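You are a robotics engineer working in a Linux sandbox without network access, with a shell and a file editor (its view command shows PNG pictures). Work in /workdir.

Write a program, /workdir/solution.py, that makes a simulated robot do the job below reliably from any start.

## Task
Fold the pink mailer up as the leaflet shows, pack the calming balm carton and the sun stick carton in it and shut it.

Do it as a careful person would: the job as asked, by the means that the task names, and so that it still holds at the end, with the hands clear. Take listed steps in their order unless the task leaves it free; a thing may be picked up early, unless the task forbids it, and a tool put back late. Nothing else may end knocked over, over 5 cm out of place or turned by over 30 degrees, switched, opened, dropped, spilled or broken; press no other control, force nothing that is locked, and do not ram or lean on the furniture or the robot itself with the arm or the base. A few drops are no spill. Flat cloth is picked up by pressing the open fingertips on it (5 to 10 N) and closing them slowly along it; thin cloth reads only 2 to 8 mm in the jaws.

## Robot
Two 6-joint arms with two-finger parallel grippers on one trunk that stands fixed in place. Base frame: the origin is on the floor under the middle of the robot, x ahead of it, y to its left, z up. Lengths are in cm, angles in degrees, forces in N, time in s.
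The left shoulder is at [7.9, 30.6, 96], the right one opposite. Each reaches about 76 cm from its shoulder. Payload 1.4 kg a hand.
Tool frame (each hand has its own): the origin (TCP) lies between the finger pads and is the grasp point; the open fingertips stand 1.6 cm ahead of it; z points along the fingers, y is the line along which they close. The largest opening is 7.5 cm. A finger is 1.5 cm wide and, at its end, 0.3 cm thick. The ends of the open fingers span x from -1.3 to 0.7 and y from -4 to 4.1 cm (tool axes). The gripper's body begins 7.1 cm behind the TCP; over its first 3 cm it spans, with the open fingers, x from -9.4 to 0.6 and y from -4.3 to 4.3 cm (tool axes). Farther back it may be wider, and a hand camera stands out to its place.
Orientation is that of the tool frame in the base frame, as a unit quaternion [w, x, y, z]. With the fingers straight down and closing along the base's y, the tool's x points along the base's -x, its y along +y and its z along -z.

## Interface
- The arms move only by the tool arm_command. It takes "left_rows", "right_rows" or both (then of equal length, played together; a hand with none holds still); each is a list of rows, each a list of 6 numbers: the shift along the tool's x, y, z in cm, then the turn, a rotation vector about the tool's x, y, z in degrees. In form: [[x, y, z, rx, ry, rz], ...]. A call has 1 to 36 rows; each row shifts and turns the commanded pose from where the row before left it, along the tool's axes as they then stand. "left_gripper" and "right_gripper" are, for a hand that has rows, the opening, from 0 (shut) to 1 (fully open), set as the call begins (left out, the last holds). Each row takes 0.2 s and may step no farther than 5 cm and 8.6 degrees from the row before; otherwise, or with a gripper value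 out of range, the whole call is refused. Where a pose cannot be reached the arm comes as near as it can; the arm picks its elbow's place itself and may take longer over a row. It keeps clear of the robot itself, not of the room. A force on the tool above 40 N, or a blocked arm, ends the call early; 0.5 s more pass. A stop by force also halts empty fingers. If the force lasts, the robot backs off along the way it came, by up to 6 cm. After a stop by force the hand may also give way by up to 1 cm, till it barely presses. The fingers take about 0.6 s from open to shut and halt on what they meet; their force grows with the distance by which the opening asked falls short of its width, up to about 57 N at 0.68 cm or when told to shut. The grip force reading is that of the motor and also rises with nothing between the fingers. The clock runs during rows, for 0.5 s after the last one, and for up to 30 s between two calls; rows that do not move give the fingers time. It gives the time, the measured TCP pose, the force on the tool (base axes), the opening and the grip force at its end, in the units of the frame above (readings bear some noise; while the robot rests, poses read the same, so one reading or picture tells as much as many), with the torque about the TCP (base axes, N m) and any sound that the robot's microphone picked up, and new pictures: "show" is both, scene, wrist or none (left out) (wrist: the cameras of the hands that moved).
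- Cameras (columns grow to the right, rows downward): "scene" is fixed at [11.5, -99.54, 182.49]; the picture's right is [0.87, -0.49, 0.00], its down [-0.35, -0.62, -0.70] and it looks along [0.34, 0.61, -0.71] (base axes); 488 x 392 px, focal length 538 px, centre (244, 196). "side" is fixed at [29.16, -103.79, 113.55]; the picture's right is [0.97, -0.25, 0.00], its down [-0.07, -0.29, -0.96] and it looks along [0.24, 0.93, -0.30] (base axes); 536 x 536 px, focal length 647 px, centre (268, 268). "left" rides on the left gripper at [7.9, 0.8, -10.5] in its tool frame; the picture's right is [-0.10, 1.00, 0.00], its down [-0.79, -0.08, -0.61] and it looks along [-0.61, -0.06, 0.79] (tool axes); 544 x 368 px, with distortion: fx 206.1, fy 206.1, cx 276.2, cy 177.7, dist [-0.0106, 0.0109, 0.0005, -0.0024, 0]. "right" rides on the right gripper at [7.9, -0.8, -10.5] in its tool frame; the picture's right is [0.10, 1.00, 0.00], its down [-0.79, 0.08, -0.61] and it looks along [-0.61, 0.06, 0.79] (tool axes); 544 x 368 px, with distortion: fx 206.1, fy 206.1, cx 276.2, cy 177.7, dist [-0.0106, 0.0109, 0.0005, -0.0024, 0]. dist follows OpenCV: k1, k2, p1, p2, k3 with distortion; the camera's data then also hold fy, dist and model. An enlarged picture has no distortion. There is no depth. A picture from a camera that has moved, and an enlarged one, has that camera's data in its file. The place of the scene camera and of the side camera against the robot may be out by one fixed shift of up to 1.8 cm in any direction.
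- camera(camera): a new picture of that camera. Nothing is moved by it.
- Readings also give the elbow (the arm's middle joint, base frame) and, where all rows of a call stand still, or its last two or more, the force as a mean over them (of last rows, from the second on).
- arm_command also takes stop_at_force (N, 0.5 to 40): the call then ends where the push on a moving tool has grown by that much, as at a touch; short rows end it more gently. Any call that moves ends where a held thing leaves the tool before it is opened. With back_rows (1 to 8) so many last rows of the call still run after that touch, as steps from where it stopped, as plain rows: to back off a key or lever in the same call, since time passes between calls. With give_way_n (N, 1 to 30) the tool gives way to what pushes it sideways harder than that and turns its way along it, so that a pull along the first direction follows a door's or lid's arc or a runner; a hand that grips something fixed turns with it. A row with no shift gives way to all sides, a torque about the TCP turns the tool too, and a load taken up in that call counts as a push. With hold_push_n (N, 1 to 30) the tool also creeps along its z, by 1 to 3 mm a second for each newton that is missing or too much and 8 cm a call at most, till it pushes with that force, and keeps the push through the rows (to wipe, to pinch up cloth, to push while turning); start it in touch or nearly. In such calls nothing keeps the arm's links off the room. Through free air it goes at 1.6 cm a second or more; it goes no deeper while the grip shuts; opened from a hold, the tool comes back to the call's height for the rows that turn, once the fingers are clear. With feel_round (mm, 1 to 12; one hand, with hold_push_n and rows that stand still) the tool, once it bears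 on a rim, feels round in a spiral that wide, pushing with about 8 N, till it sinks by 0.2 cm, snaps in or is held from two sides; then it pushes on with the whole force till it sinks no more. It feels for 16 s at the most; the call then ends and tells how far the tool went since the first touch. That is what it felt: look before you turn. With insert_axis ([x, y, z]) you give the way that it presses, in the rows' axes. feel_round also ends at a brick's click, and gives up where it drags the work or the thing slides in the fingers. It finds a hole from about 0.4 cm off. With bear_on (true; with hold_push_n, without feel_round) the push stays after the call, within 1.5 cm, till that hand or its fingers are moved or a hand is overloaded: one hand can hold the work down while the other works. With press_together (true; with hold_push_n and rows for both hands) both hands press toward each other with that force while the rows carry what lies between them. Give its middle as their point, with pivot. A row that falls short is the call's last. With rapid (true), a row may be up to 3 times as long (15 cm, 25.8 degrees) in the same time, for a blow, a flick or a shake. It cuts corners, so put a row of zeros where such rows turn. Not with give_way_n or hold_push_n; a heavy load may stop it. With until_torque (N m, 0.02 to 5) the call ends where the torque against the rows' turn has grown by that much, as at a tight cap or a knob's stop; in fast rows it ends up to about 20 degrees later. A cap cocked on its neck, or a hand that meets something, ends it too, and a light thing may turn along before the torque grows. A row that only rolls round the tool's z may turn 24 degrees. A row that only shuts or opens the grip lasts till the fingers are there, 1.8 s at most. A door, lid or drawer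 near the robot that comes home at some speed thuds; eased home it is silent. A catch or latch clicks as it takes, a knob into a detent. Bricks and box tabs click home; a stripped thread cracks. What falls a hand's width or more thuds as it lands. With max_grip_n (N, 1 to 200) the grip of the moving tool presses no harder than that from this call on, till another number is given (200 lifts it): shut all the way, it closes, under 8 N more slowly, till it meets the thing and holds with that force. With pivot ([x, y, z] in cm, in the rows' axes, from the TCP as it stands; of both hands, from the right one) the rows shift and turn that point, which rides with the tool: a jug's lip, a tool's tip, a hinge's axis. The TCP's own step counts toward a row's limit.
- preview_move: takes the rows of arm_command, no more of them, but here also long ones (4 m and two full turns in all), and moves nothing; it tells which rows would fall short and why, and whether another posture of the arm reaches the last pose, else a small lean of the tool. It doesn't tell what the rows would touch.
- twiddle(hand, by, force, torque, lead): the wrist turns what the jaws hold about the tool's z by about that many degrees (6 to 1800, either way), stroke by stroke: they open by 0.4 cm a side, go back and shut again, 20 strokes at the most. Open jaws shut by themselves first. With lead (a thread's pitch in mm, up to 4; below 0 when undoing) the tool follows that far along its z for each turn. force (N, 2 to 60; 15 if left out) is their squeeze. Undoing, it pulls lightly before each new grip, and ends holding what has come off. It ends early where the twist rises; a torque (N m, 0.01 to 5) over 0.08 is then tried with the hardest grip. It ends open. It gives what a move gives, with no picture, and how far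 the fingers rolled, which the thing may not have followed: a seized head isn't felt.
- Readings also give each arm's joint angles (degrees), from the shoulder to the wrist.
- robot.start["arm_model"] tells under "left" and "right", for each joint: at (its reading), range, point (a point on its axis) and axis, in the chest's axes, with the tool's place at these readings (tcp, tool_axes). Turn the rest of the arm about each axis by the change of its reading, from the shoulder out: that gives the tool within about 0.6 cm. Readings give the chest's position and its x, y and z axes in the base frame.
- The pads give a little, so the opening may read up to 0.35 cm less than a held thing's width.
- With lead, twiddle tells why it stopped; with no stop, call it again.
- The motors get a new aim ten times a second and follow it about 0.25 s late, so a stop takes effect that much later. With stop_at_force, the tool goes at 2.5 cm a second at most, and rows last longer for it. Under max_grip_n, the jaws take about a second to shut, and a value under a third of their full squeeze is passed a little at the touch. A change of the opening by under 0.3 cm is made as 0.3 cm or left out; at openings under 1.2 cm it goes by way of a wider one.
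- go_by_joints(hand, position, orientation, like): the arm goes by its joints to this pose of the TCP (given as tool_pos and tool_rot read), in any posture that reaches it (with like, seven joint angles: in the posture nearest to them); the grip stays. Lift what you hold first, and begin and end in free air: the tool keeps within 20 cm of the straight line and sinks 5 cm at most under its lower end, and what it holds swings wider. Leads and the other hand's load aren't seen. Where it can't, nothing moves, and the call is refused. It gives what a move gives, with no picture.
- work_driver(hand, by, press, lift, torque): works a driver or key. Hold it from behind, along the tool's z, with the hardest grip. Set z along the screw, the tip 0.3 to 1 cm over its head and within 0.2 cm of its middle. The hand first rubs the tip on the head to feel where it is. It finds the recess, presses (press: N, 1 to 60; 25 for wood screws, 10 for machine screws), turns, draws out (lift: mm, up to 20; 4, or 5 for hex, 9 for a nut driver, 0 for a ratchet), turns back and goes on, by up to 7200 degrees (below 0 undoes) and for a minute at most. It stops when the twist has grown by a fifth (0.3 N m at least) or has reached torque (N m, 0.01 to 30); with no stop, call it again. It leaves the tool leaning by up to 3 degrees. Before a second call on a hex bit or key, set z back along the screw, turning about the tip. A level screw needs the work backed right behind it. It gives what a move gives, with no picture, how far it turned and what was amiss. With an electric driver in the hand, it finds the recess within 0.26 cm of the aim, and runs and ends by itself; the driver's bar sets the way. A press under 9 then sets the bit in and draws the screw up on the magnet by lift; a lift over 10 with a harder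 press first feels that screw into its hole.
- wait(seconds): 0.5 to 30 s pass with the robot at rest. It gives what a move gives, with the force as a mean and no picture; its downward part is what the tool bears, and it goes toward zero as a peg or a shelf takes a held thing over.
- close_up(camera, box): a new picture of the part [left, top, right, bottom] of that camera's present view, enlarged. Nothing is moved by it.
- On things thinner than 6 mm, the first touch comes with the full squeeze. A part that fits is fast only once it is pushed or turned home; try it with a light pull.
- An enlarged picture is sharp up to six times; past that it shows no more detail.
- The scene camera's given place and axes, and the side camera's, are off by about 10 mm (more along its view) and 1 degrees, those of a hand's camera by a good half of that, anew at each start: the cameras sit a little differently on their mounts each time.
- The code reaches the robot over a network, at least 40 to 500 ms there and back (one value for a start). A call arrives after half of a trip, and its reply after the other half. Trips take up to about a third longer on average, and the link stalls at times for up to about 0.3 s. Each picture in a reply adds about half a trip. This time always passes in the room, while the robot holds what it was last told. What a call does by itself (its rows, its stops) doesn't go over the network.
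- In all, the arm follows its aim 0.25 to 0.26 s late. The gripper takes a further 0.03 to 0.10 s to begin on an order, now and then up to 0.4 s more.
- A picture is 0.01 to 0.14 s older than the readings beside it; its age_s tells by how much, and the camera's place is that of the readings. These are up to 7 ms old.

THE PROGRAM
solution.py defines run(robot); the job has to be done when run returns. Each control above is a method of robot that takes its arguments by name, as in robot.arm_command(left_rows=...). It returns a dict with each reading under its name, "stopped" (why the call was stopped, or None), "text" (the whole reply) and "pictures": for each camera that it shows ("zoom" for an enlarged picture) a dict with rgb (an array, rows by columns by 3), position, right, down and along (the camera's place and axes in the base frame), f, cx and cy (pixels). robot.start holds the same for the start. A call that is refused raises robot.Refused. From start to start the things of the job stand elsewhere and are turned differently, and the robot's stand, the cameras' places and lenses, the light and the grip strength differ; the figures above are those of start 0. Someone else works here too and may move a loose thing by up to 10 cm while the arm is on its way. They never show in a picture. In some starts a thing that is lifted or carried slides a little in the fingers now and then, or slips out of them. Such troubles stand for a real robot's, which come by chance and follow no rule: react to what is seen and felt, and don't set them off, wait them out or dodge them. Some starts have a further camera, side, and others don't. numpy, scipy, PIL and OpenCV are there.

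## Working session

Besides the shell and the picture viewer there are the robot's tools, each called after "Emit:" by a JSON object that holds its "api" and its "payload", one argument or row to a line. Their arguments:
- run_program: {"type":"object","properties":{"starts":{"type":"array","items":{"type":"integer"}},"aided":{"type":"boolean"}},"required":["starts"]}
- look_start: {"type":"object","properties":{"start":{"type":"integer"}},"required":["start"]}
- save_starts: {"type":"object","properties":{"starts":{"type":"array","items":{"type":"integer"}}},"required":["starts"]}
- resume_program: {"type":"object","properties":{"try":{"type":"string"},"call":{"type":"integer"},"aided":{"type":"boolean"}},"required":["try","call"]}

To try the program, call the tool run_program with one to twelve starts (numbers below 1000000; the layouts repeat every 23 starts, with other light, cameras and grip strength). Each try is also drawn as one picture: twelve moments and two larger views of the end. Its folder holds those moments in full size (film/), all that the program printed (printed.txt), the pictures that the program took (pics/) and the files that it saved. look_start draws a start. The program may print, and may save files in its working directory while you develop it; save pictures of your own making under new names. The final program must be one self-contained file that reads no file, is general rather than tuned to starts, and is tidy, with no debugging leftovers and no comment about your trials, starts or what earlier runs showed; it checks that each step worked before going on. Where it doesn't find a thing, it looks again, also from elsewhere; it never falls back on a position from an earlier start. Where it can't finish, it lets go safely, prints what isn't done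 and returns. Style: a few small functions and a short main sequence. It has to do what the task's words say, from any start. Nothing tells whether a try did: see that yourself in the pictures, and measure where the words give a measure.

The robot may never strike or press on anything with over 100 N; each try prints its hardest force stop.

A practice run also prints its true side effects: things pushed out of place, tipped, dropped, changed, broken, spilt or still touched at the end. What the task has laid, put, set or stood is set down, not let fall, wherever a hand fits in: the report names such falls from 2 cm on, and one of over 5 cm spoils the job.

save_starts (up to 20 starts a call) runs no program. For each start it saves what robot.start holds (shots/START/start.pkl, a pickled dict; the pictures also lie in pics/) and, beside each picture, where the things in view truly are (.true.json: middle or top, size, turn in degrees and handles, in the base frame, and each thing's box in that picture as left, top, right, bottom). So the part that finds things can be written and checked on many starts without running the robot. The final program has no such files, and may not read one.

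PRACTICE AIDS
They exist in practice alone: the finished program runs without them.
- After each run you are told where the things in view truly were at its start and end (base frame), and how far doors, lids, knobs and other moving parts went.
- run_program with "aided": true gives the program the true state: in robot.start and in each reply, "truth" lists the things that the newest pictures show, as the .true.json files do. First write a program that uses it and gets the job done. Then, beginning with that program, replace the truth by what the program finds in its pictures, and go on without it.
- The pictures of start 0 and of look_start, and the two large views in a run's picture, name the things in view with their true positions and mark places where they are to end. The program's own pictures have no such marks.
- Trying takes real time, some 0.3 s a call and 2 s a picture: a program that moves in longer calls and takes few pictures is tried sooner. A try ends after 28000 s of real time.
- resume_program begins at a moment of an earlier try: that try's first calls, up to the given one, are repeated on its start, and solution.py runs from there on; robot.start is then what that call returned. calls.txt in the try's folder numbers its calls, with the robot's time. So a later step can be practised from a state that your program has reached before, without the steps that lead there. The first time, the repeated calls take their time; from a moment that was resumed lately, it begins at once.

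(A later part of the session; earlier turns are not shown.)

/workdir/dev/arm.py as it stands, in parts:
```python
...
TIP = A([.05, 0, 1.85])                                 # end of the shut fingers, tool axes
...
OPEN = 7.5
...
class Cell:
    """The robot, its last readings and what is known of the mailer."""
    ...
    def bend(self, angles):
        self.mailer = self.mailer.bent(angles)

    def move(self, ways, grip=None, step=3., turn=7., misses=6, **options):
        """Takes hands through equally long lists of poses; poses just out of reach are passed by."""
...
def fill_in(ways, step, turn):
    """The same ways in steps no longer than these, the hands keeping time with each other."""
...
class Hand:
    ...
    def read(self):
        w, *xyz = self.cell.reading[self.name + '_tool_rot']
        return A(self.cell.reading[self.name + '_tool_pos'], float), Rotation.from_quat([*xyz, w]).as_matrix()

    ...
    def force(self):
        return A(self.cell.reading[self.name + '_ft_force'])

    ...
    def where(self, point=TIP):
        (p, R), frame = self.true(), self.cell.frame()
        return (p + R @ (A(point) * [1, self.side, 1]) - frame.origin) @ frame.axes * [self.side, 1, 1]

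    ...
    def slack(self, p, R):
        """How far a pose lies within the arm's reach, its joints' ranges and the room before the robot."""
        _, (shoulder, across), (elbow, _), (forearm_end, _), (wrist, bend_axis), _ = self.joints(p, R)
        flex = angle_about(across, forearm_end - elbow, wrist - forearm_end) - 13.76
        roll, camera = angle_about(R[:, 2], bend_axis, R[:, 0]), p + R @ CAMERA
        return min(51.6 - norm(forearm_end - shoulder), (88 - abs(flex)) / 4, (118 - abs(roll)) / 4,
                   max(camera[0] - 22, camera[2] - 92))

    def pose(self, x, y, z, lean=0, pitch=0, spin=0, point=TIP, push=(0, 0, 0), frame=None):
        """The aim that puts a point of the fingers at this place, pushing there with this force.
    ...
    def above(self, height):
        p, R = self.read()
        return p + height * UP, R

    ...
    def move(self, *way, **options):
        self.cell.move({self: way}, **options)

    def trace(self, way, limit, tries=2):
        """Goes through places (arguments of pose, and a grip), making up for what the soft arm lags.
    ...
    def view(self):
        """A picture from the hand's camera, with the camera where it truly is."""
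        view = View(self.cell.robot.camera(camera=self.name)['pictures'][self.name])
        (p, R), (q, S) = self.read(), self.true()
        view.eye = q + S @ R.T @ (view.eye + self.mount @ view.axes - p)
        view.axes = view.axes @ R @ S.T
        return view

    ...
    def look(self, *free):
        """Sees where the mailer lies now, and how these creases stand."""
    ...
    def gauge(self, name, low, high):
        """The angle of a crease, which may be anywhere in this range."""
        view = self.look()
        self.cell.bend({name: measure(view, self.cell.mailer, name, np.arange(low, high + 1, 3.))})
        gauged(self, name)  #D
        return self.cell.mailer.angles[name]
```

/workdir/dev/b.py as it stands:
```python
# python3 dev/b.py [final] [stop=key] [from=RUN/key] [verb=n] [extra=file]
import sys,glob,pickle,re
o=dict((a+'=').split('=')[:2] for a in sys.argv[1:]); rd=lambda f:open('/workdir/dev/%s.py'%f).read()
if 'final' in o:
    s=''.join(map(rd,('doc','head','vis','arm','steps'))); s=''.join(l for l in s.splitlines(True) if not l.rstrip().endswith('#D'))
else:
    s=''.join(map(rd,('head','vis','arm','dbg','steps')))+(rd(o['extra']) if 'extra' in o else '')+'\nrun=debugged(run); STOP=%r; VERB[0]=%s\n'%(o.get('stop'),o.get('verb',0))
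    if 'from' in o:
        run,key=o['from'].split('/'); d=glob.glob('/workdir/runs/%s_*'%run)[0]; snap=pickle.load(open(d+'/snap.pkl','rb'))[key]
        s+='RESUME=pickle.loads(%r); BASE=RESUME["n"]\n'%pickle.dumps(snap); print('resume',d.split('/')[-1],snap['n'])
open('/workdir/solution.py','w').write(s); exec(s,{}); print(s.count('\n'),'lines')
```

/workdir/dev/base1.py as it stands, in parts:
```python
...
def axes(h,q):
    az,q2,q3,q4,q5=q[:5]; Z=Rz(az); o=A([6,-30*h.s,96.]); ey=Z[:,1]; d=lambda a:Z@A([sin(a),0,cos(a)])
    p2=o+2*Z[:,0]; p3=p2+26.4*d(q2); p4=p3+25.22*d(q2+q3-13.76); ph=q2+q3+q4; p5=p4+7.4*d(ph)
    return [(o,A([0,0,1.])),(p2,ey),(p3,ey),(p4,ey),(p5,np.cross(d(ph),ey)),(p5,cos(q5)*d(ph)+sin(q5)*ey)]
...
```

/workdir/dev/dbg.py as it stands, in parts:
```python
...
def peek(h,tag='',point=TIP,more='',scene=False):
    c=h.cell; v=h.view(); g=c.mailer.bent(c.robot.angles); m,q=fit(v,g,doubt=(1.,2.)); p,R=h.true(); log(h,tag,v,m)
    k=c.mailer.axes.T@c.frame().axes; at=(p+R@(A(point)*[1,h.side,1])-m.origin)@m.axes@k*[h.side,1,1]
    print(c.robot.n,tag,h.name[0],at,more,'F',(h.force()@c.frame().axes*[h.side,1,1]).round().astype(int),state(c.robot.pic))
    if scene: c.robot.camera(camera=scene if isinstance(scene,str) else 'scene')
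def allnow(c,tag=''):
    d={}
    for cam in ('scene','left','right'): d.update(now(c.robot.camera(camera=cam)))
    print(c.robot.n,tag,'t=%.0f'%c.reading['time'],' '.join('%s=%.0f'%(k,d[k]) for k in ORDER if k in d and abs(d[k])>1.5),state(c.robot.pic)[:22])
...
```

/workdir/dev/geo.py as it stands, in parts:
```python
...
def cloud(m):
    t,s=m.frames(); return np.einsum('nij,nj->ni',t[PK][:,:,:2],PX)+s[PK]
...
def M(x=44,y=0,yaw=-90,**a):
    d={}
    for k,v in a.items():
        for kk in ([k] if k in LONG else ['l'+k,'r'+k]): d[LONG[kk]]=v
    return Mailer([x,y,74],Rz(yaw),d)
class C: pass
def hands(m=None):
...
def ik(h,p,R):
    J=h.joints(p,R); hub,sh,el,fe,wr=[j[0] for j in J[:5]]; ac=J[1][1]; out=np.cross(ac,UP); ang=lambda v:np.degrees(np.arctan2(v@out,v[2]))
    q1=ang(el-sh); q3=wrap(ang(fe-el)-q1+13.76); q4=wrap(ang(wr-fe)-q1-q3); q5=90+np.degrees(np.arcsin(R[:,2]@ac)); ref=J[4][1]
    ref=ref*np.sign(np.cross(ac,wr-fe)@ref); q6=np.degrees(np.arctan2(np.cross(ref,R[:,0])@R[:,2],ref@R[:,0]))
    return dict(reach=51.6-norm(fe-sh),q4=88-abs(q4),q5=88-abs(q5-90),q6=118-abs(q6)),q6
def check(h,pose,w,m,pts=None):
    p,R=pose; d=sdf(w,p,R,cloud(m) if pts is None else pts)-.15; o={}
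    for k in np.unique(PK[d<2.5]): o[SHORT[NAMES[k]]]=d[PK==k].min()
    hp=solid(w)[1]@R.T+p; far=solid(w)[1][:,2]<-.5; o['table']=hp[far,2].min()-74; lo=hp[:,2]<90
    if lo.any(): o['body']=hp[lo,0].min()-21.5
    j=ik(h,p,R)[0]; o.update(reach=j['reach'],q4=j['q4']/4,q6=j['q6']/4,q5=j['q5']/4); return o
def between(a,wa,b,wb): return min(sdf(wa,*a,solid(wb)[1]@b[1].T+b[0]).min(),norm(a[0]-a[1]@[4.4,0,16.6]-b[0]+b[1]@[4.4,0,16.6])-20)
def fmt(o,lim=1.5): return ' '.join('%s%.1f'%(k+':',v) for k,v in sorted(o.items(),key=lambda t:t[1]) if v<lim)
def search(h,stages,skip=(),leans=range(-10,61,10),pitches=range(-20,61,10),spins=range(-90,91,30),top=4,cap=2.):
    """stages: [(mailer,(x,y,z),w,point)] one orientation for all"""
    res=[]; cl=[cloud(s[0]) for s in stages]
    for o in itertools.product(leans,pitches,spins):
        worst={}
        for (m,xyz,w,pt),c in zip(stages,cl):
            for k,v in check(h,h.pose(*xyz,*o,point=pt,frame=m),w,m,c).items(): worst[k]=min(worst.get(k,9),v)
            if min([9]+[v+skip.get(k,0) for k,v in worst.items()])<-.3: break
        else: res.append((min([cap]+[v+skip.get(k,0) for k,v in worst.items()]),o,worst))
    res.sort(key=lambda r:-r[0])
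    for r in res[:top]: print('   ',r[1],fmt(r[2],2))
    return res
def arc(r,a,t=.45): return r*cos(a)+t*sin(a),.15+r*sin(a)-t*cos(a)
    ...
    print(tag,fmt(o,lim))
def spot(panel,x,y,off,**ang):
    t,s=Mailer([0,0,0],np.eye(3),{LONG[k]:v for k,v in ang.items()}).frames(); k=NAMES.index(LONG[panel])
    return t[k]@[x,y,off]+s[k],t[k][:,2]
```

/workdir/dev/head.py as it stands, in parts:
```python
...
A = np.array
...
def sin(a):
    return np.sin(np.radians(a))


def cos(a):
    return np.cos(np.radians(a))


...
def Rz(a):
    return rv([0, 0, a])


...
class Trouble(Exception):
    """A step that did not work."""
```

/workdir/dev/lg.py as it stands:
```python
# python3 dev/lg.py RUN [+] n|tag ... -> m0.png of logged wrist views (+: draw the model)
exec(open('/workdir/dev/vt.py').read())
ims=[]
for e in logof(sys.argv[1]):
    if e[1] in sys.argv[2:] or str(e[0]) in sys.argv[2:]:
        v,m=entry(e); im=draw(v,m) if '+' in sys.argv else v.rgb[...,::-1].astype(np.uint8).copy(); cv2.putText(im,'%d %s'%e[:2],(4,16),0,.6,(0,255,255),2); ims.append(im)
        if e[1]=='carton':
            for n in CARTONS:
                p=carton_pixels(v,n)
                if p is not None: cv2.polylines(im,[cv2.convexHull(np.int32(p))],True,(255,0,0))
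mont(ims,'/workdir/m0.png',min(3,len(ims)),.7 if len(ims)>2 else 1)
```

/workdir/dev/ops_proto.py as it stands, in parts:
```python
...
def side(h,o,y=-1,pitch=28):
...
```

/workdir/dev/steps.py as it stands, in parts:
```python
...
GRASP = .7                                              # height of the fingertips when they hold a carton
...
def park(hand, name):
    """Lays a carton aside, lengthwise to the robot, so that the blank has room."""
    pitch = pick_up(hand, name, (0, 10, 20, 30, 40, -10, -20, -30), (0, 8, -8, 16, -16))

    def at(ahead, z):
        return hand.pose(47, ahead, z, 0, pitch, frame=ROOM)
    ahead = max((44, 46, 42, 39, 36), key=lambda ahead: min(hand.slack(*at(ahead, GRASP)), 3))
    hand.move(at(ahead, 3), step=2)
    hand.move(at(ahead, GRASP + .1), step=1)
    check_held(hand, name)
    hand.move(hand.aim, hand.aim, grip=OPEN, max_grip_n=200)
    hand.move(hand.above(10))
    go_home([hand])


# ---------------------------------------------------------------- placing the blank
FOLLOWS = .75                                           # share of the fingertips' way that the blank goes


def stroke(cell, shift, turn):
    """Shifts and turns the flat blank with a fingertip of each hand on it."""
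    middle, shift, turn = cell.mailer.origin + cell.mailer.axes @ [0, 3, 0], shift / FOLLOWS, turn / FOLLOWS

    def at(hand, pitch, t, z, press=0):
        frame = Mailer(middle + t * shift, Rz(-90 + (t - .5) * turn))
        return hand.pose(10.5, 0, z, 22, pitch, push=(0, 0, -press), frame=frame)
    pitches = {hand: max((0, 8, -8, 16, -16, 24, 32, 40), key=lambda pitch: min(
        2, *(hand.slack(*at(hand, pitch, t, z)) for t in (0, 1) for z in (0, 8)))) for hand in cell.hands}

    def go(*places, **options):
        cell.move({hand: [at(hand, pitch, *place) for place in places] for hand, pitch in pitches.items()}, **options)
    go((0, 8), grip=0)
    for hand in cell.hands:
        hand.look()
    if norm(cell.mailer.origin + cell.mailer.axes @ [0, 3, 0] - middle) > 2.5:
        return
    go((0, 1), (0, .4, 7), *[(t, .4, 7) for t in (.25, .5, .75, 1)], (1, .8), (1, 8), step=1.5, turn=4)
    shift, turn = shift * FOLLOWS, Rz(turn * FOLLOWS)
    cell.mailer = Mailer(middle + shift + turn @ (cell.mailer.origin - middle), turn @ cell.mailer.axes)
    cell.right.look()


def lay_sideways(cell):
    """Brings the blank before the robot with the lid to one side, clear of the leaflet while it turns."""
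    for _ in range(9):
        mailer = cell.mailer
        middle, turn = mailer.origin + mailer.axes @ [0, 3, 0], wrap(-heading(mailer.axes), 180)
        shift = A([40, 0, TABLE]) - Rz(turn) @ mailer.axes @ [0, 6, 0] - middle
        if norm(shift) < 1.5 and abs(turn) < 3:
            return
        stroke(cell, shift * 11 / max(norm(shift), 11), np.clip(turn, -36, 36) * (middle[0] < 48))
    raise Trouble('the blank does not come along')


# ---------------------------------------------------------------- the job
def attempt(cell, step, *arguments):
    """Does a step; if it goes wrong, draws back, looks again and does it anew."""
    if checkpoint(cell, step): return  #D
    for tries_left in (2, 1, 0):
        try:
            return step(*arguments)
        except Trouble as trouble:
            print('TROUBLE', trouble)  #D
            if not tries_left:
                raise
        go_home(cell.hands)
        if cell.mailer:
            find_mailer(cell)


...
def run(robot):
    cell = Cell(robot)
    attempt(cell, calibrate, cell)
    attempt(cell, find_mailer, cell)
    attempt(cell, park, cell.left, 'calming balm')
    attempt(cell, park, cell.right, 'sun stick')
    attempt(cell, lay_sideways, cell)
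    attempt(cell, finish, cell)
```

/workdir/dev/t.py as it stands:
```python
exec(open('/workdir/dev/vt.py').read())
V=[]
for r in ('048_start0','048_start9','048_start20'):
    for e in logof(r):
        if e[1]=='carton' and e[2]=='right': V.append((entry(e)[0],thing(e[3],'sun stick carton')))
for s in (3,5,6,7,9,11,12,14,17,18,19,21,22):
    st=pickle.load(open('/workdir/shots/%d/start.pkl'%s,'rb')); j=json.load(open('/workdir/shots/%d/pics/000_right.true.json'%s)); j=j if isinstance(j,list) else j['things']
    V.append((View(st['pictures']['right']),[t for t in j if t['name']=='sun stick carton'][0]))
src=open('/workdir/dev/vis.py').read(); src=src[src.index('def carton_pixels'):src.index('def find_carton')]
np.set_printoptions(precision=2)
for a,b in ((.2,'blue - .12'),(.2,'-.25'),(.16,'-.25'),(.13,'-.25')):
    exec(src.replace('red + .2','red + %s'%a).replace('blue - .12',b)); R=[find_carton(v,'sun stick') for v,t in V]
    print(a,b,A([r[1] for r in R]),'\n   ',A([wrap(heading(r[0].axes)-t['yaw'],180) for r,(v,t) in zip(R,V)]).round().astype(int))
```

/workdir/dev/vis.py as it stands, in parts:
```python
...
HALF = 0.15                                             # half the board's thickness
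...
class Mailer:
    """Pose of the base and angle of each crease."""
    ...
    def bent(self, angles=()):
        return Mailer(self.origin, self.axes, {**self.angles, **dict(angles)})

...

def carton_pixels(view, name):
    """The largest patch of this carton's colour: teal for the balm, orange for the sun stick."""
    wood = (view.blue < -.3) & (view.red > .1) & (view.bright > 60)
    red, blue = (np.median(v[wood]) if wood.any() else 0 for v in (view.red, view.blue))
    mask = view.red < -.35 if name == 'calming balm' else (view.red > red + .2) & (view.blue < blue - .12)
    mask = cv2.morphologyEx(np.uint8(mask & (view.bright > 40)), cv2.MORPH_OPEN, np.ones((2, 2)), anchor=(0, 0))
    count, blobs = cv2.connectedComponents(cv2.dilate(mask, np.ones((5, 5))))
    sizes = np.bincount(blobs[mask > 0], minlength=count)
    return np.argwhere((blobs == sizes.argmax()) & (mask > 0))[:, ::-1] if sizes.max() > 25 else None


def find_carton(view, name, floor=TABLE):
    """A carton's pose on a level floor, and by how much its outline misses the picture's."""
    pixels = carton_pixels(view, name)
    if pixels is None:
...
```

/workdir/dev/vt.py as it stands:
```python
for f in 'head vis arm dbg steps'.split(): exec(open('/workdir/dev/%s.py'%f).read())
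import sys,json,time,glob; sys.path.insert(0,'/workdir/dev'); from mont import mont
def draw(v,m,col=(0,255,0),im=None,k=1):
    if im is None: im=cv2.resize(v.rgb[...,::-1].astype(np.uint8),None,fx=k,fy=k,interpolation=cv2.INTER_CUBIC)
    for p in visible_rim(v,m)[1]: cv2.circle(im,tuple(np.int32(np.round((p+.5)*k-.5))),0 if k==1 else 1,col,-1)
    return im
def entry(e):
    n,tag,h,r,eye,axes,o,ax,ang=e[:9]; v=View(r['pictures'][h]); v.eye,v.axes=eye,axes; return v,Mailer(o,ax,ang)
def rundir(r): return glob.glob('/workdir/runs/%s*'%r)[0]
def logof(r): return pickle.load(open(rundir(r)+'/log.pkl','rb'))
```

```bash
cd /workdir; python3 - <<'E'
s=open('/workdir/dev/vis.py').read()
a=s.index('def carton_pixels'); b=s.index('def find_carton')
s=s[:a]+'''def carton_pixels(view, name):
    """The clearest patch of this carton's colour: teal for the balm, orange for the sun stick."""
    mask = clear = view.red < -.35
    if name == 'sun stick':
        wood = (view.blue < -.3) & (view.red > .1) & (view.bright > 60)
        red, blue = (np.median(v[wood]) if wood.any() else 0 for v in (view.red, view.blue))
        mask, clear = (view.red > red + .2) & (view.blue < -.25), view.blue < blue - .15
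    mask = cv2.morphologyEx(np.uint8(mask & (view.bright > 40)), cv2.MORPH_OPEN, np.ones((2, 2)), anchor=(0, 0))
    count, patches = cv2.connectedComponents(cv2.dilate(mask, np.ones((5, 5))))
    sizes = np.bincount(patches[(mask > 0) & clear], minlength=count)
    return np.argwhere((patches == sizes.argmax()) & (mask > 0))[:, ::-1] if sizes.max() > 25 else None


'''+s[b:]
open('/workdir/dev/vis.py','w').write(s)
s=open('/workdir/dev/t.py').read(); s=s[:s.index('src=')]+"np.set_printoptions(precision=2); R=[find_carton(v,'sun stick') for v,t in V]; print(A([r[1] for r in R]))"; open('/workdir/dev/t.py','w').write(s)

s=open('/workdir/dev/steps.py').read()
s=s.replace('''FOLLOWS = .75                                           # share of the fingertips' way that the blank goes


''','')
s=s.replace('''    middle, shift, turn = cell.mailer.origin + cell.mailer.axes @ [0, 3, 0], shift / FOLLOWS, turn / FOLLOWS
''','''    middle = cell.mailer.origin + cell.mailer.axes @ [0, 3, 0]
    more = 1.08 + 3 / np.hypot(norm(shift), 10.5 * np.radians(turn))     # the soft arms lag by 3 cm
''').replace("frame = Mailer(middle + t * shift, Rz(-90 + (t - .5) * turn))","frame = Mailer(middle + t * more * shift, Rz(-90 + (t - .5) * more * turn))")
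s=s.replace('''    shift, turn = shift * FOLLOWS, Rz(turn * FOLLOWS)
    cell.mailer = Mailer(middle + shift + turn @ (cell.mailer.origin - middle), turn @ cell.mailer.axes)
''','''    cell.mailer = Mailer(middle + shift + Rz(turn) @ (cell.mailer.origin - middle), Rz(turn) @ cell.mailer.axes)
''').replace("np.clip(turn, -36, 36)","np.clip(turn, -33, 33)").replace("for _ in range(9):\n        mailer","for strokes in range(9):\n        mailer").replace("if norm(shift) < 1.5 and abs(turn) < 3:","if max(norm(shift) / 1.5, abs(turn) / 3) < 1 + strokes / 12:")
s=s.replace("key=lambda ahead: min(hand.slack(*at(ahead, GRASP)), 3))","key=lambda ahead: min(3, *(hand.slack(*at(ahead, z)) for z in (0, 8))))").replace("    hand.move(hand.above(10))\n","    hand.move(hand.above(3))\n")
open('/workdir/dev/steps.py','w').write(s)
E
python3 dev/t.py; cat dev/g8.py | head -40; cat runs/047_start9/printed.txt | cut -c1-150 | sed -n 1,60p
```

```text
[0.11 0.09 0.18 0.15 0.16 0.14 0.13 0.15 0.26 0.12 0.32 0.12 0.28 0.22 0.12 0.34 0.21 0.48 0.18 0.37 0.15 0.15]
exec(open('/workdir/dev/geo.py').read())
c,L,R=hands(M(43)); Z=(0,0,0)
st=dict(F=90,B=88,L=-28,T=36)
hp=L.pose(2.5,-5.65,4.3,47,0,90,point=Z)
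def ear(end,E,o,r=3.6,u=2.,up=0,Em=None):
    n='FE' if end<0 else 'BE'; p,d=spot('r'+n,8.48+r,end*(5.65+u),-.6,**{'r'+n:E,'F':90,'B':88})
    P=R.pose(p[0],p[1],p[2]+up,*o); a={'BE':-43,'FE':-43} if end>0 else {'BE':85,'FE':-43}; a['r'+n]=E if Em is None else Em
    sweep(R,P,0,[M(43,**st,**a)],(n,E,o,r,up,'h%.0f'%between(P,0,hp,.3)),1.2)
for up in (0,4,8): ear(1,-70,(50,0,0),6.5,2,up,-43)
for E,o in ((-30,(50,0,0)),(0,(50,5,-5)),(30,(48,25,-25)),(60,(45,45,-50)),(90,(45,45,-50)),(130,(45,45,-50)),(160,(45,45,-50)),(160,(35,40,-60))): ear(1,E,o)
for up in (0,4,8): ear(-1,-78,(45,15,-30),7,2,up,-43)
for up in (0,4,8): ear(-1,-78,(40,20,-60),7,2,up,-43)
for E in (-40,0,60,120,160): ear(-1,E,(50,10,-30))
box=dict(F=90,B=90,FE=90,BE=90,O=90,W=90,I=90)
for lean,spin in ((45,90),(55,90),(45,-90),(55,-90)):
    worst={}
    for Lk,T in ((-25,36),(-25,70),(-25,112),(0,80)):
        m=M(43,0,-90,**box,L=Lk,T=T); p,_=spot('T',5.7,26,0,B=90,L=Lk,T=T)
        P=R.pose(*p,lean,T+Lk,spin,point=Z,frame=m)
        for kk,v in check(R,P,.3,m).items(): worst[kk]=min(worst.get(kk,9),v)
    print('tuck',lean,spin,fmt(worst,2))
for L0 in (-10,0,10):
  for o in ((58,0,-90),(50,0,-90)):
    worst={}
    for GG,w in ((0,3),(45,3.5),(90,5),(135,3.5),(172,.9)):
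        m=M(43,0,-90,**box,L=L0,T=57,rG=GG); p,_=spot('rG',7.72+4.2,18,-.3,B=90,L=L0,rG=GG)
        for kk,v in check(R,R.pose(*p,o[0],L0,o[2],point=(.05,-w/2,1.85)),w,m).items(): worst[kk]=min(worst.get(kk,9),v)
    print('wing',L0,o,fmt(worst,2))
left mount [-0. -0.  0.] skew [ 1.1 -2.4 -2.7] lift 0.24 q0.86
right mount [-0.  -0.6 -0.7] skew [ 2.4 -1.  -0.8] lift 0.31 q0.83
3.53
4.12
press 17 19
F 11 at -0.03 -0.16 [12. -2.  6.] ['6.1,1.1:9', '-0.6,3.6:1'] rest 2
F 13 at -0.07 -0.34 [17. -3.  7.] ['6.1,0.8:9', '5.6,2.3:24'] rest 10
59 under l [11.35 -2.1 0.95] read [11.1 -2.1  0.8] F [3 0 0] q0.6 # F=13
70 f6 l [1.96 -2.1 4.25] read [ 1.8 -2.4  4. ] F [ 1 -1  0] q0.8 # F=45
     want [ 2.1 -2.5  4.4] off [ 0.2  0.3 -0.1]
72 rest l [17.92 -3.0 4.58] read [18.  -2.7  4.7] F [0 0 0] q0.6 # F=38
resume 73
  !! 74  ['right(row 4: joint 4 at its end (1 is at the shoulder); short by 1.6 cm and 2.0 degrees)']
  !! 76  ['left (row 3: the arm would meet the other arm; short by 1.3 cm and 0.0 degrees)']
  !! 78  ['left (row 1: the arm would meet the other arm; short by 1.0 cm and 0.0 degrees)']
  !! 79  ['left (row 1: the arm would meet the other arm; short by 0.7 cm and 0.0 degrees)']
  !! 80  ['left (row 1: the arm would meet the other arm; short by 0.7 cm and 1.0 degrees)']
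  !! 81  ['left (row 1: the arm would meet the other arm; short by 0.8 cm and 1.0 degrees)']
  !! 82  ['left (row 1: the arm would meet the other arm; short by 0.7 cm and 1.0 degrees)']
  !! 83  ['left (row 1: the arm would meet the other arm; short by 0.7 cm and 1.0 degrees)']
  !! 84  ['left (row 1: the arm would meet the other arm; short by 0.6 cm and 1.0 degrees)']
press 36 8
  !! 85  ['right(row 1: joint 4 at its end (1 is at the shoulder); short by 0.9 cm and 1.0 degrees)']
  !! 87  ['right(row 28: the arm would meet the other arm; short by 0.3 cm and 0.0 degrees)']
  !! 89  ['right(row 1: the arm would meet the other arm; short by 0.9 cm and 1.0 degrees)']
  !! 91  ['right(row 1: the arm would meet the other arm; short by 0.8 cm and 1.0 degrees)']
  !! 93  ['right(row 1: the arm would meet the other arm; short by 1.4 cm and 2.0 degrees)']
T 11 at -6.32 0.28 [12. -3. -6.] ['-0.7,0.3:0', '-0.7,0.3:0'] rest 0
  !! 95  ['right(row 1: the arm would meet the other arm; short by 2.4 cm and 2.0 degrees)']
  !! 97  ['right(row 31: the arm would meet the other arm; short by 0.5 cm and 1.0 degrees)']
  !! 99  ['right(row 1: the arm would meet the other arm; short by 0.9 cm and 2.0 degrees)']
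  !! 101  ['right(row 1: the arm would meet the other arm; short by 1.0 cm and 1.0 degrees)']
  !! 103  ['right(row 1: the arm would meet the other arm; short by 1.5 cm and 2.0 degrees)']
T 13 at -5.27 0.25 [16.  0. -1.] ['0.4,0.3:0', '0.4,0.3:0'] rest 0
  !! 105  ['left (row 1: the arm would meet the other arm; short by 1.9 cm and 4.0 degrees)']
press 14 21
  !! 112  ['right(row 2: joint 4 at its end (1 is at the shoulder); short by 0.7 cm and 2.0 degrees)']
  !! 114  ['right(row 3: joint 4 at its end (1 is at the shoulder); short by 1.2 cm and 1.0 degrees)']
115 under r [14.37 -3.2 4.53] read [14.4 -3.1  4.5] F [0 1 0] q0.8 # 
  !! 116  ['right(row 7: joint 4 at its end (1 is at the shoulder); short by 1.5 cm and 2.0 degrees)']
117 l1 r [22.87 -3.3 4.16] read [23.  -2.8  3.9] F [0 1 0] q0.7 # 
120 l2 r [8.10 -2.6 6.40] read [ 8.1 -2.6  6.4] F [1 1 0] q0.8 # 
128 b2 r [4.57 -2.4 5.49] read [ 4.6 -2.5  5.5] F [0 0 0] q0.8 # 
     want [ 5.  -2.5  5.8] off [ 0.8  0.6 -0.1]
132 b4 r [2.64 -2.7 4.61] read [ 2.5 -2.7  4.5] F [0 0 0] q0.8 # 
     want [ 2.8 -2.5  5.1] off [0.7 1.  0.7]
137 b6 r [0.89 -2.6 3.26] read [ 0.9 -2.5  3.1] F [ 0 -1  0] q0.9 # 
     want [ 1.3 -2.5  3.8] off [0.4 1.6 1.8]
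141 b7 r [0.43 -2.8 1.83] read [ 0.4 -2.8  1.8] F [-1  3 -1] q0.9 # 
     want [ 0.9 -2.5  3.3] off [0.1 2.  2.9]
145 b8 r [0.32 -3.0 1.05] read [ 0.3 -3.1  1. ] F [0 0 0] q0.8 # 
     want [ 0.6 -2.5  2.7] off [-0.4  1.9  2.9]
149 b9 r [0.47 -3.0 0.44] read [ 0.5 -3.   0.4] F [1 0 1] q0.8 # 
     want [ 0.4 -2.5  2.4] off [-0.8  1.6  3. ]
# 
152 rest r [17.50 -2.8 4.75] read [18.  -2.6  5. ] F [-1 -2  0] q0.8 # 
157  t=194 F=37.5 # M47.3,3.9 y-166 t0 
resume 157
grip 0.25
168 held r [2.21 -6.5 6.46] read [ 2.5 -6.2  6.3] F [ 1 -3 16] q0.8 # F=82
```

```bash
cd /workdir; python3 - <<'E'
s=open('/workdir/dev/geo.py').read()
a=s.index('class C: pass'); b=s.index('def ik(')
s=s[:a]+'''class Rb: start={s+'_tool_'+k:v for s in('left','right') for k,v in(('pos',[0,0,0]),('rot',[1,0,0,0]))}
def hands(m=None):
    c=Cell(Rb); c.mailer=m; return c,c.left,c.right
def path(h,way,w,ms,tag='',lim=2,other=None):
    h.aim=way[0]; o={}; cl=[cloud(m) for m in ms]
    for i,P in enumerate(fill_in({h:way},2,7)[h]):
        for m,c in zip(ms,cl):
            for k,v in check(h,P,w,m,c).items(): o[k]=min(o.get(k,9),v)
        if other: o['other']=min(o.get('other',9),between(P,w,*other))
    print(tag,fmt(o,lim))
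'''+s[b:]
s=s.replace('def search(h','def scan(h').replace('def spot(','def spot0(')
open('/workdir/dev/geo.py','w').write(s)
E
cat > dev/g9.py <<'E'
exec(open('/workdir/dev/geo.py').read())
Z=(0,0,0)
for yc in (6,8):
  for xc in (40,42):
    st=dict(F=75,B=88,L=-28,T=36,BE=-43); m=M(xc,yc,180,**st); c,L,R=hands(m)
    for lean in (20,30,38):
        hp=lambda z,m=m,y=0:R.pose(0,-5.65-y,4.3+z,lean,0,90,point=Z,frame=m)
        path(R,[hp(6,y=1),hp(0,y=1)],5,[m],(xc,yc,lean))
m=M(40,6,180,**st); c,L,R=hands(m); lean=30
path(R,[R.pose(18,-2.5,5,55,8),R.pose(22,-8,12,45,15),R.pose(14,-14,24,20,25),R.pose(-6,-4,20,0,30),R.pose(0,-6.6,10.3,lean,0,90,point=Z,frame=m)],0,[m,m.bent({'lid':0})],'transit',3)
for t in np.linspace(0,1,5):
    k=M(40+2*t,6-6*t,180+90*t,**{**st,'F':90}); print(fmt(check(R,R.pose(0,-5.65,5.8,lean,0,90,point=Z,frame=k),.3,k),2),end=' | ')
T=(.05,-3.75,1.85); m=M(40,6,180,F=75); c,L,R=hands(m); print()
pin=L.pose(-16.5,-1,.5,42); path(L,[L.pose(18,-2.5,5,55,8),L.pose(16,-1,13,45),L.pose(-8,-1,12,42),L.pose(-16.5,-1,5,42),pin],0,[m],'to lid pin',3)
path(R,[R.pose(29.4,-1,8,9,point=T),R.pose(28.5,-1,0,9,point=T),R.pose(25.5,-1,5,9,point=T)],7.5,[m],'tuck peel',3,(pin,0))
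m=M(40,6,180); pin=R.pose(2.5,-2.5,.5,38); path(L,[L.pose(12.7,-2.7,8,9,point=T),L.pose(11.8,-2.7,0,9,point=T),L.pose(8,-2.7,5,9,point=T)],7.5,[m],'front peel',3,(pin,0))
for px,pl in ((2.3,20),(1,25),(3,25),(3,15)):
  pin=L.pose(px,1.5,.4,pl); o=[]
  for B in (110,130,145,160):
    for Lk in range(0,-100,-4):
        k=check(L,pin,0,M(40,6,180,F=75,B=B,L=Lk,T=36))
        if min(k.get('L',9),k.get('T',9),k.get('lG',9),k.get('rG',9))>0: break
    u,z=arc(5.,B,.3); o.append((B,Lk,fmt(k,1),'h%.1f'%between(pin,0,R.pose(5.65+u,-2.5,z,np.interp(B,(90,150),(55,38)),8),0)))
  print(px,pl,o)
E
python3 dev/g9.py
```

```text
(40, 6, 20) reach:0.0 F:1.6
(40, 6, 30) F:1.6
(40, 6, 38) rFE:1.1 F:1.6
(42, 6, 20) reach:-1.1 F:1.6
(42, 6, 30) reach:1.5 F:1.6
(42, 6, 38) rFE:1.1 F:1.6
(40, 8, 20) reach:-1.6 F:1.6
(40, 8, 30) reach:0.9 F:1.6
(40, 8, 38) rFE:1.1 F:1.6
(42, 8, 20) reach:-2.7 F:1.6
(42, 8, 30) reach:-0.1 F:1.6
(42, 8, 38) rFE:1.1 F:1.6 reach:1.9
transit body:-0.2 reach:1.3 T:1.4 F:2.4
F:-0.0 | F:-0.0 | F:-0.0 | F:-0.0 | F:-0.0 | 
to lid pin L:0.2 table:2.2
tuck peel T:-0.3 L:1.0 table:2.3 other:2.7
front peel F:-0.3 base:1.0 table:2.4 other:2.8
2.3 20 [(110, 0, 'F:0.2 base:0.2 lFE:0.3 T:0.8', 'h5.0'), (130, -28, 'F:0.2 base:0.2 lFE:0.3 T:1.0', 'h4.7'), (145, -48, 'F:0.2 base:0.2 lFE:0.3 L:0.8 T:0.8 lG:0.8', 'h2.9'), (160, -68, 'F:0.2 base:0.2 lFE:0.3 L:0.6 lG:0.6 T:1.0', 'h1.9')]
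1 25 [(110, 0, 'base:0.2 F:0.7 lFE:0.7', 'h5.0'), (130, -24, 'base:0.2 T:0.2 F:0.7 L:0.7 lG:0.7 lFE:0.7', 'h4.9'), (145, -48, 'base:0.2 L:0.4 lG:0.5 F:0.7 lFE:0.7', 'h3.1'), (160, -68, 'base:0.2 L:0.2 lG:0.2 F:0.7 B:0.7 lFE:0.7', 'h2.1')]
3 25 [(110, 0, 'F:-0.9 lFE:-0.5 base:0.2', 'h5.0'), (130, -20, 'F:-0.9 lFE:-0.5 base:0.2 T:1.0', 'h5.0'), (145, -40, 'F:-0.9 lFE:-0.5 base:0.2 T:0.8', 'h5.0'), (160, -60, 'F:-0.9 lFE:-0.5 base:0.2 T:0.9 lG:1.0', 'h4.0')]
3 15 [(110, -4, 'base:0.2 F:0.2 lFE:0.3 T:1.0', 'h5.0'), (130, -32, 'base:0.2 F:0.2 lFE:0.3 T:1.0', 'h3.9'), (145, -52, 'base:0.2 F:0.2 lFE:0.3 T:1.0', 'h2.1'), (160, -68, 'base:0.2 T:0.2 F:0.2 lFE:0.3 L:0.5 lG:0.5', 'h1.1')]
```

```bash
cd /workdir; python3 - <<'E'
s=open('/workdir/dev/steps.py').read()
s=s.replace("Rz(turn) @ mailer.axes @ [0, 6, 0]","Rz(turn) @ mailer.axes @ [0, 2, 0]")
a=s.index('# ---------------------------------------------------------------- the job')
s=s[:a]+'''# ---------------------------------------------------------------- front and back wall
# The blank lies sideways here, so each hand has one of the two walls on its own side.
def front_and_lid_hands(cell):
    return cell.hands if cell.mailer.axes[1, 1] < 0 else cell.hands[::-1]


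def pin(hand, x, y, lean, force):
    """Presses the blank onto the table with shut fingers."""
    z = .3 + .3 * sin(lean)
    hand.move(hand.pose(x, y, z + 7, lean), grip=0)
    hand.look()
    hand.move(hand.pose(x, y, z + 2, lean), hand.pose(x, y, z + .2, lean), step=1.5)
    push = felt = 0
    for _ in range(7):
        push += np.clip((force - felt) / 1.8, -6, 6)
        hand.move(hand.pose(x, y, z, lean, push=(0, 0, -push)), step=.7)
        felt = hand.force()[2]
        if abs(felt - force) < 3:
            break
    print('   pin', round(push), round(felt))  #D


def peel(hand, name, crease, edge, y, top):
    """Raises a flat flap a little: the pad of one open finger presses on its edge and draws it up."""
    finger = (.05, -3.75, 1.85)

    def at(x, z, push=(0, 0, 0)):
        return hand.pose(x, y, z, 9, point=finger, push=push)
    for push in (10, 12, 11, 13):
        hand.move(at(edge + 2, 7), grip=OPEN)
        if hand.gauge(name, 0, 90) > 13:
            return
        hand.move(at(edge + .8, 1.5))
        hand.look()
        hand.move(at(edge + .8, .5), at(edge + .8, -.1, (0, 0, -3)), at(edge, -.1, (-2, 0, -3)),
                  at(edge, -.1, (-push - 1, 0, -2)), step=.6)
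        lead = 1.5
        for a in range(0, top + 1, 10):
            z = (edge - crease) * sin(a)
            hand.move(at(crease + (edge - crease) * cos(a), z + lead, (-push * cos(a), 0, -push * sin(a))), step=1)
            lag = z - hand.where(finger)[2]
            lead = np.clip(lead + .7 * lag, 0, 5)
            if VERB[0]: peek(hand, 'peel%d' % a, finger, 'lead %.1f' % lead)  #D
        hand.move(at(edge, z + 1.5), step=2)
    raise Trouble(f'the {name} flap does not come up')


def slide_under(hand, edge, y):
    hand.move(hand.pose(edge + 2, y, 7, 55), hand.pose(edge + 1.4, y, 1.2, 55), grip=0)
    hand.look()
    hand.move(hand.pose(edge + 1, y, .5, 55), hand.pose(edge - 1.2, y, .6, 55, push=(-1.5, 0, 0)), step=1.2)


def behind(angle, radius, gap):
    """The place just behind a flap that stands at this angle, from its crease."""
    return A([radius * cos(angle) + gap * sin(angle), 0, HALF + radius * sin(angle) - gap * cos(angle)])


def overbend(hand, angles, radius, limit):
    """Lays a wall over, far past upright, for it springs back by half."""
    def place(angle):
        push = np.interp(angle, (20, 90, 135, 150), (1, 3.5, 5, 12))
        return ([5.65, -2.5, 0] + behind(angle, radius, .3), (np.interp(angle, (90, 150), (55, 38)), 8, 0),
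                TIP, (-push * sin(angle), 0, push * cos(angle)), 0)
    passed = hand.trace([place(angle) for angle in angles], limit, tries=3)
    back = [place(angle) for angle in range(angles[max(passed - 1, 0)], 55, -10)]
    hand.move(*[hand.pose(*at, *facing) for at, facing, *_ in back], hand.pose(17, -2.5, 5, 55, 8), step=1.2)


def crease_front(cell):
    hand, helper = front_and_lid_hands(cell)
    pin(helper, 2.5, -2.5, 38, 26)
    peel(hand, 'front', 5.65, 11.85, -2.7, 50)
    slide_under(hand, 11.85, -2.5)
    overbend(hand, (20, 40, 60, 80, 100, 118, 133), 4.7, 14)
    angle = hand.gauge('front', 0, 110)
    cell.move({helper: [helper.above(1), helper.pose(8, -2, 12, 30)], hand: [hand.above(3), hand.pose(17, -1, 13, 45)]})
    if angle < 55:
        raise Trouble('the front wall does not stay up')


def crease_back(cell):
    helper, hand = front_and_lid_hands(cell)
    if cell.mailer.angles['tuck'] < 13:
        cell.move({hand: [hand.pose(31, -1, 10, 9)], helper: [helper.pose(-8, -1, 13, 42)]})
        pin(helper, -16.3, -1, 42, 26)
        peel(hand, 'tuck', 22.91, 28.55, -1, 50)
        helper.move(helper.above(1), helper.pose(-14, -1, 12, 42))
    helper.move(helper.pose(1, 1.5, 13, 22))
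    pin(helper, 1.8, 1.5, 22, 22)
    slide_under(hand, 28.55, -1)
    hand.move(*[hand.pose(x, -2.5, z, 55, 8) for x, z in ((26, 4), (22, 8), (17, 9.5))], step=1.5)
    peek(hand, 'l1', scene=True)  #D
    hand.move(*[hand.pose(x, -2.5, z, 55, 8, push=(-2, 0, 1.5)) for x, z in ((12.5, 8), (9, 5))], step=1.5)
    peek(hand, 'l2', scene=True)  #D
    overbend(hand, (68, 84, 100, 112, 123, 133, 143, 150, 156, 160), 5., 23)
    cell.bend({'back': 85, 'lid': -28})
    angle = hand.gauge('back', 0, 110)
    helper.move(helper.above(1), helper.pose(2.5, 1, 10, 22), helper.pose(14, 0, 16, 25), step=2)
    allnow(cell)  #D
    if angle < 70:
        raise Trouble('the back wall does not stay up')


'''+s[a:]
s=s.replace("    attempt(cell, finish, cell)","    attempt(cell, crease_front, cell)\n    attempt(cell, crease_back, cell)\n    attempt(cell, finish, cell)").replace("for tries_left in (2, 1, 0):","for tries_left in TRIES:")
s=s.replace("def attempt(","TRIES = (2, 1, 0)\nTRIES = (0,)  #D\n\n\ndef attempt(")
open('/workdir/dev/steps.py','w').write(s)
E
python3 dev/b.py from=048_start20/lay_sideways.1 stop=finish.1 verb=2
```

```text
Traceback (most recent call last):
  File "/workdir/dev/b.py", line 9, in <module>
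    run,key=o['from'].split('/'); d=glob.glob('/workdir/runs/%s_*'%run)[0]; snap=pickle.load(open(d+'/snap.pkl','rb'))[key]
                                    ~~~~~~~~~~~~~~~~~~~~~~~~~~~~~~~~~~~^^^
IndexError: list index out of range
```

```bash
cd /workdir; sed -i "s#runs/%s_\*'%run#runs/%s*'%run#" dev/b.py; python3 dev/b.py from=048_start20/lay_sideways.1 stop=finish.1 verb=2
```

```text
resume 048_start20 47
898 lines
```

Emit:
{"api": "resume_program", "payload": {
  "try": "048_start20",
  "call": 47,
  "aided": true
}}

```text
start 20: the program ran to its end; ended at 177 s after 67 calls; force stops 1, the hardest at 40 N; side effects: care box is still touched; care box front is still touched; picture: runs/049_start20/film.png
truly, at the start (base frame, cm): pink mailer middle [55.3, 11.8, 74.1], turned 146.0 degrees; calming balm carton middle [54.3, 35.5, 74.9], turned -167.0 degrees; pink mailer inside top [55.1, 11.4, 74.3], turned 146.0 degrees; sun stick carton middle [67.6, -30.8, 74.9], turned -123.0 degrees; pink mailer right inner wall middle [39.5, 22.2, 74.1], turned to 0.0 degrees (shut 90.0, open 0.0); pink mailer right wall top middle [42.4, 20.3, 74.1], turned to 0.0 degrees (shut 90.0, open 0.0); pink mailer tuck flap middle [41.1, -9.7, 74.1], turned to -0.0 degrees (shut 90.0, open 0.0)
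truly, at the end (base frame, cm): pink mailer middle [40.6, 3.3, 74.7], turned 176.0 degrees; calming balm carton middle [44.3, 47.1, 74.9], turned 90.0 degrees; pink mailer inside top [40.6, 2.9, 74.8], turned 176.0 degrees; sun stick carton middle [43.5, -46.4, 74.9], turned -90.0 degrees; pink mailer front wall middle [41.2, 11.6, 76.7], turned to 27.4 degrees (shut 90.0, open 0.0); pink mailer right front ear middle [30.2, 12.2, 76.7], turned to 0.0 degrees (shut 90.0, open 0.0); pink mailer back wall middle [40.1, -5.5, 74.2], turned to 2.9 degrees (shut 90.0, open 0.0); pink mailer right outer wall middle [28.7, 4.1, 74.7], turned to -0.2 degrees (shut 90.0, open 0.0); pink mailer right back ear middle [29.1, -4.6, 74.2], turned to 0.0 degrees (shut 90.0, open 0.0); pink mailer right wall top middle [25.2, 4.3, 74.7], turned to -0.0 degrees (shut 90.0, open 0.0); pink mailer left outer wall middle [52.6, 2.6, 74.7], turned to -0.0 degrees (shut 90.0, open 0.0); pink mailer left back ear middle [51.1, -6.0, 74.2], turned to 0.1 degrees (shut 90.0, open 0.0); pink mailer left front ear middle [52.1, 10.8, 76.7], turned to 0.0 degrees (shut 90.0, open 0.0); pink mailer lid middle [39.5, -14.1, 74.1], turned to 1.3 degrees (shut 90.0, open 0.0); pink mailer right inner wall middle [21.8, 4.5, 74.7], turned to -0.0 degrees (shut 90.0, open 0.0); pink mailer right lid wing middle [29.5, -13.5, 74.2], turned to 0.1 degrees (shut 90.0, open 0.0)
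truly, parts that move: pink mailer right inner wall turns from 90 (shut) to 0 (open) degrees: 0 at the start, 0 to 0 on the way, -0 at the end; pink mailer right wall top turns from 90 (shut) to 0 (open) degrees: 0 at the start, 0 to 0 on the way, -0 at the end; pink mailer tuck flap turns from 90 (shut) to 0 (open) degrees: -0 at the start, -0 to -0 on the way, 0 at the end; pink mailer right back ear turns from 90 (shut) to 0 (open) degrees: 0 at the start, 0 to 0 on the way, 0 at the end; pink mailer right outer wall turns from 90 (shut) to 0 (open) degrees: -0 at the start, -0.2 to -0 on the way, -0.2 at the end; pink mailer right lid wing turns from 90 (shut) to 0 (open) degrees: 0 at the start, 0 to 0.1 on the way, 0.1 at the end; pink mailer lid turns from 90 (shut) to 0 (open) degrees: -0 at the start, -0 to 1.8 on the way, 1.3 at the end; pink mailer back wall turns from 90 (shut) to 0 (open) degrees: -0 at the start, -0 to 2.9 on the way, 2.9 at the end
78 d0.4,0  # M45.7,6.3 y143 t0 
54 stroke l q0.80 d0.8,1  
55 stroke r q0.82 d0.9,1  
57 stroke r q0.69 d2.5,2  # M42.8,4.7 y164 t0 
59 stroke l q0.75 d0.8,0  
60 stroke r q0.75 d1.0,1  
62 stroke r q0.69 d1.2,1  # M41.5,4.7 y171 t0 
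64 stroke l q0.77 d0.5,0  
65 stroke r q0.86 d0.8,1  
67 stroke r q0.80 d0.5,1  # M40.3,4.5 y176 t0 
== crease_front.1 67 t119
69 pin r q0.85 d0.7,1  
   pin 18 24
75 peel l q0.73 d0.7,1  
   gauge F 0 true 0
77 peel l q0.72 d0.1,0  
80 peel0 l [11.8 -2.7  0.4] lead 1.1 F [ 9 -1 -1] # F=4
82 peel10 l [11.7 -2.7  0.8] lead 1.2 F [ 9  2 -1] # F=8
84 peel20 l [11.6 -2.7  1.5] lead 1.5 F [ 9  3 -2] # F=14
86 peel30 l [ 8.3 -2.7  2.9] lead 1.6 F [ 0  1 -1] # F=4
88 peel40 l [ 6.2 -2.1  4.3] lead 1.3 F [ 1 -2  0] 
90 peel50 l [ 6.  -2.1  4.6] lead 1.4 F [0 0 0] 
93 peel l q0.73 d0.3,0  
   gauge F 6 true 4
95 peel l q0.64 d0.2,0  
98 peel0 l [11.7 -2.7  0.4] lead 1.1 F [10  0  0] # F=8
100 peel10 l [11.6 -2.7  0.7] lead 1.2 F [12  0  0] # F=11
102 peel20 l [11.4 -2.7  1.4] lead 1.5 F [10  0  0] # F=18
104 peel30 l [11.1 -2.7  2.4] lead 1.9 F [8 1 0] # F=27
106 peel40 l [10.3 -2.7  3.7] lead 2.0 F [ 9 -3  2] # F=41
108 peel50 l [ 9.5 -2.6  4.6] lead 2.1 F [6 0 1] # F=52
111 peel l q0.53 d0.7,1 F~6 # F=23
   gauge F 72 true 23
113 slide_under l q0.45 d8.0,4 F~72 
  !! 114 slide_under stopped in row 9 (left hand): the force on the tool passed its limit at 40 N (the readings are from  []
TROUBLE stopped in row 9 (left hand): the force on the tool passed its limit at 40 N (the readings are from after the stop); the commanded pose is now the measured one
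~~^^^^^^^^^^^^^^^^^^^^^^^^^^
  File "solution.py", line 872, in attempt
    return step(*arguments)
  File "solution.py", line 831, in crease_front
    slide_under(hand, 11.85, -2.5)
    ~~~~~~~~~~~^^^^^^^^^^^^^^^^^^^
  File "solution.py", line 808, in slide_under
    hand.move(hand.pose(edge + 1, y, .5, 55), hand.pose(edge - 1.2, y, .6, 55, push=(-1.5, 0, 0)), step=1.2)
    ~~~~~~~~~^^^^^^^^^^^^^^^^^^^^^^^^^^^^^^^^^^^^^^^^^^^^^^^^^^^^^^^^^^^^^^^^^^^^^^^^^^^^^^^^^^^^^^^^^^^^^^^
  File "solution.py", line 475, in move
    self.cell.move({self: way}, **options)
    ~~~~~~~~~~~~~~^^^^^^^^^^^^^^^^^^^^^^^^
  File "solution.py", line 379, in move
    raise Trouble(self.reading['stopped'] or 'a pose is out of reach')
<run_path>.Trouble: stopped in row 9 (left hand): the force on the tool passed its limit at 40 N (the readings are from after the stop); the commanded pose is now the measured one
```

```bash
cd /workdir; python3 dev/lg.py 049 + 95 111 113 69
```

```text
(no output)
```

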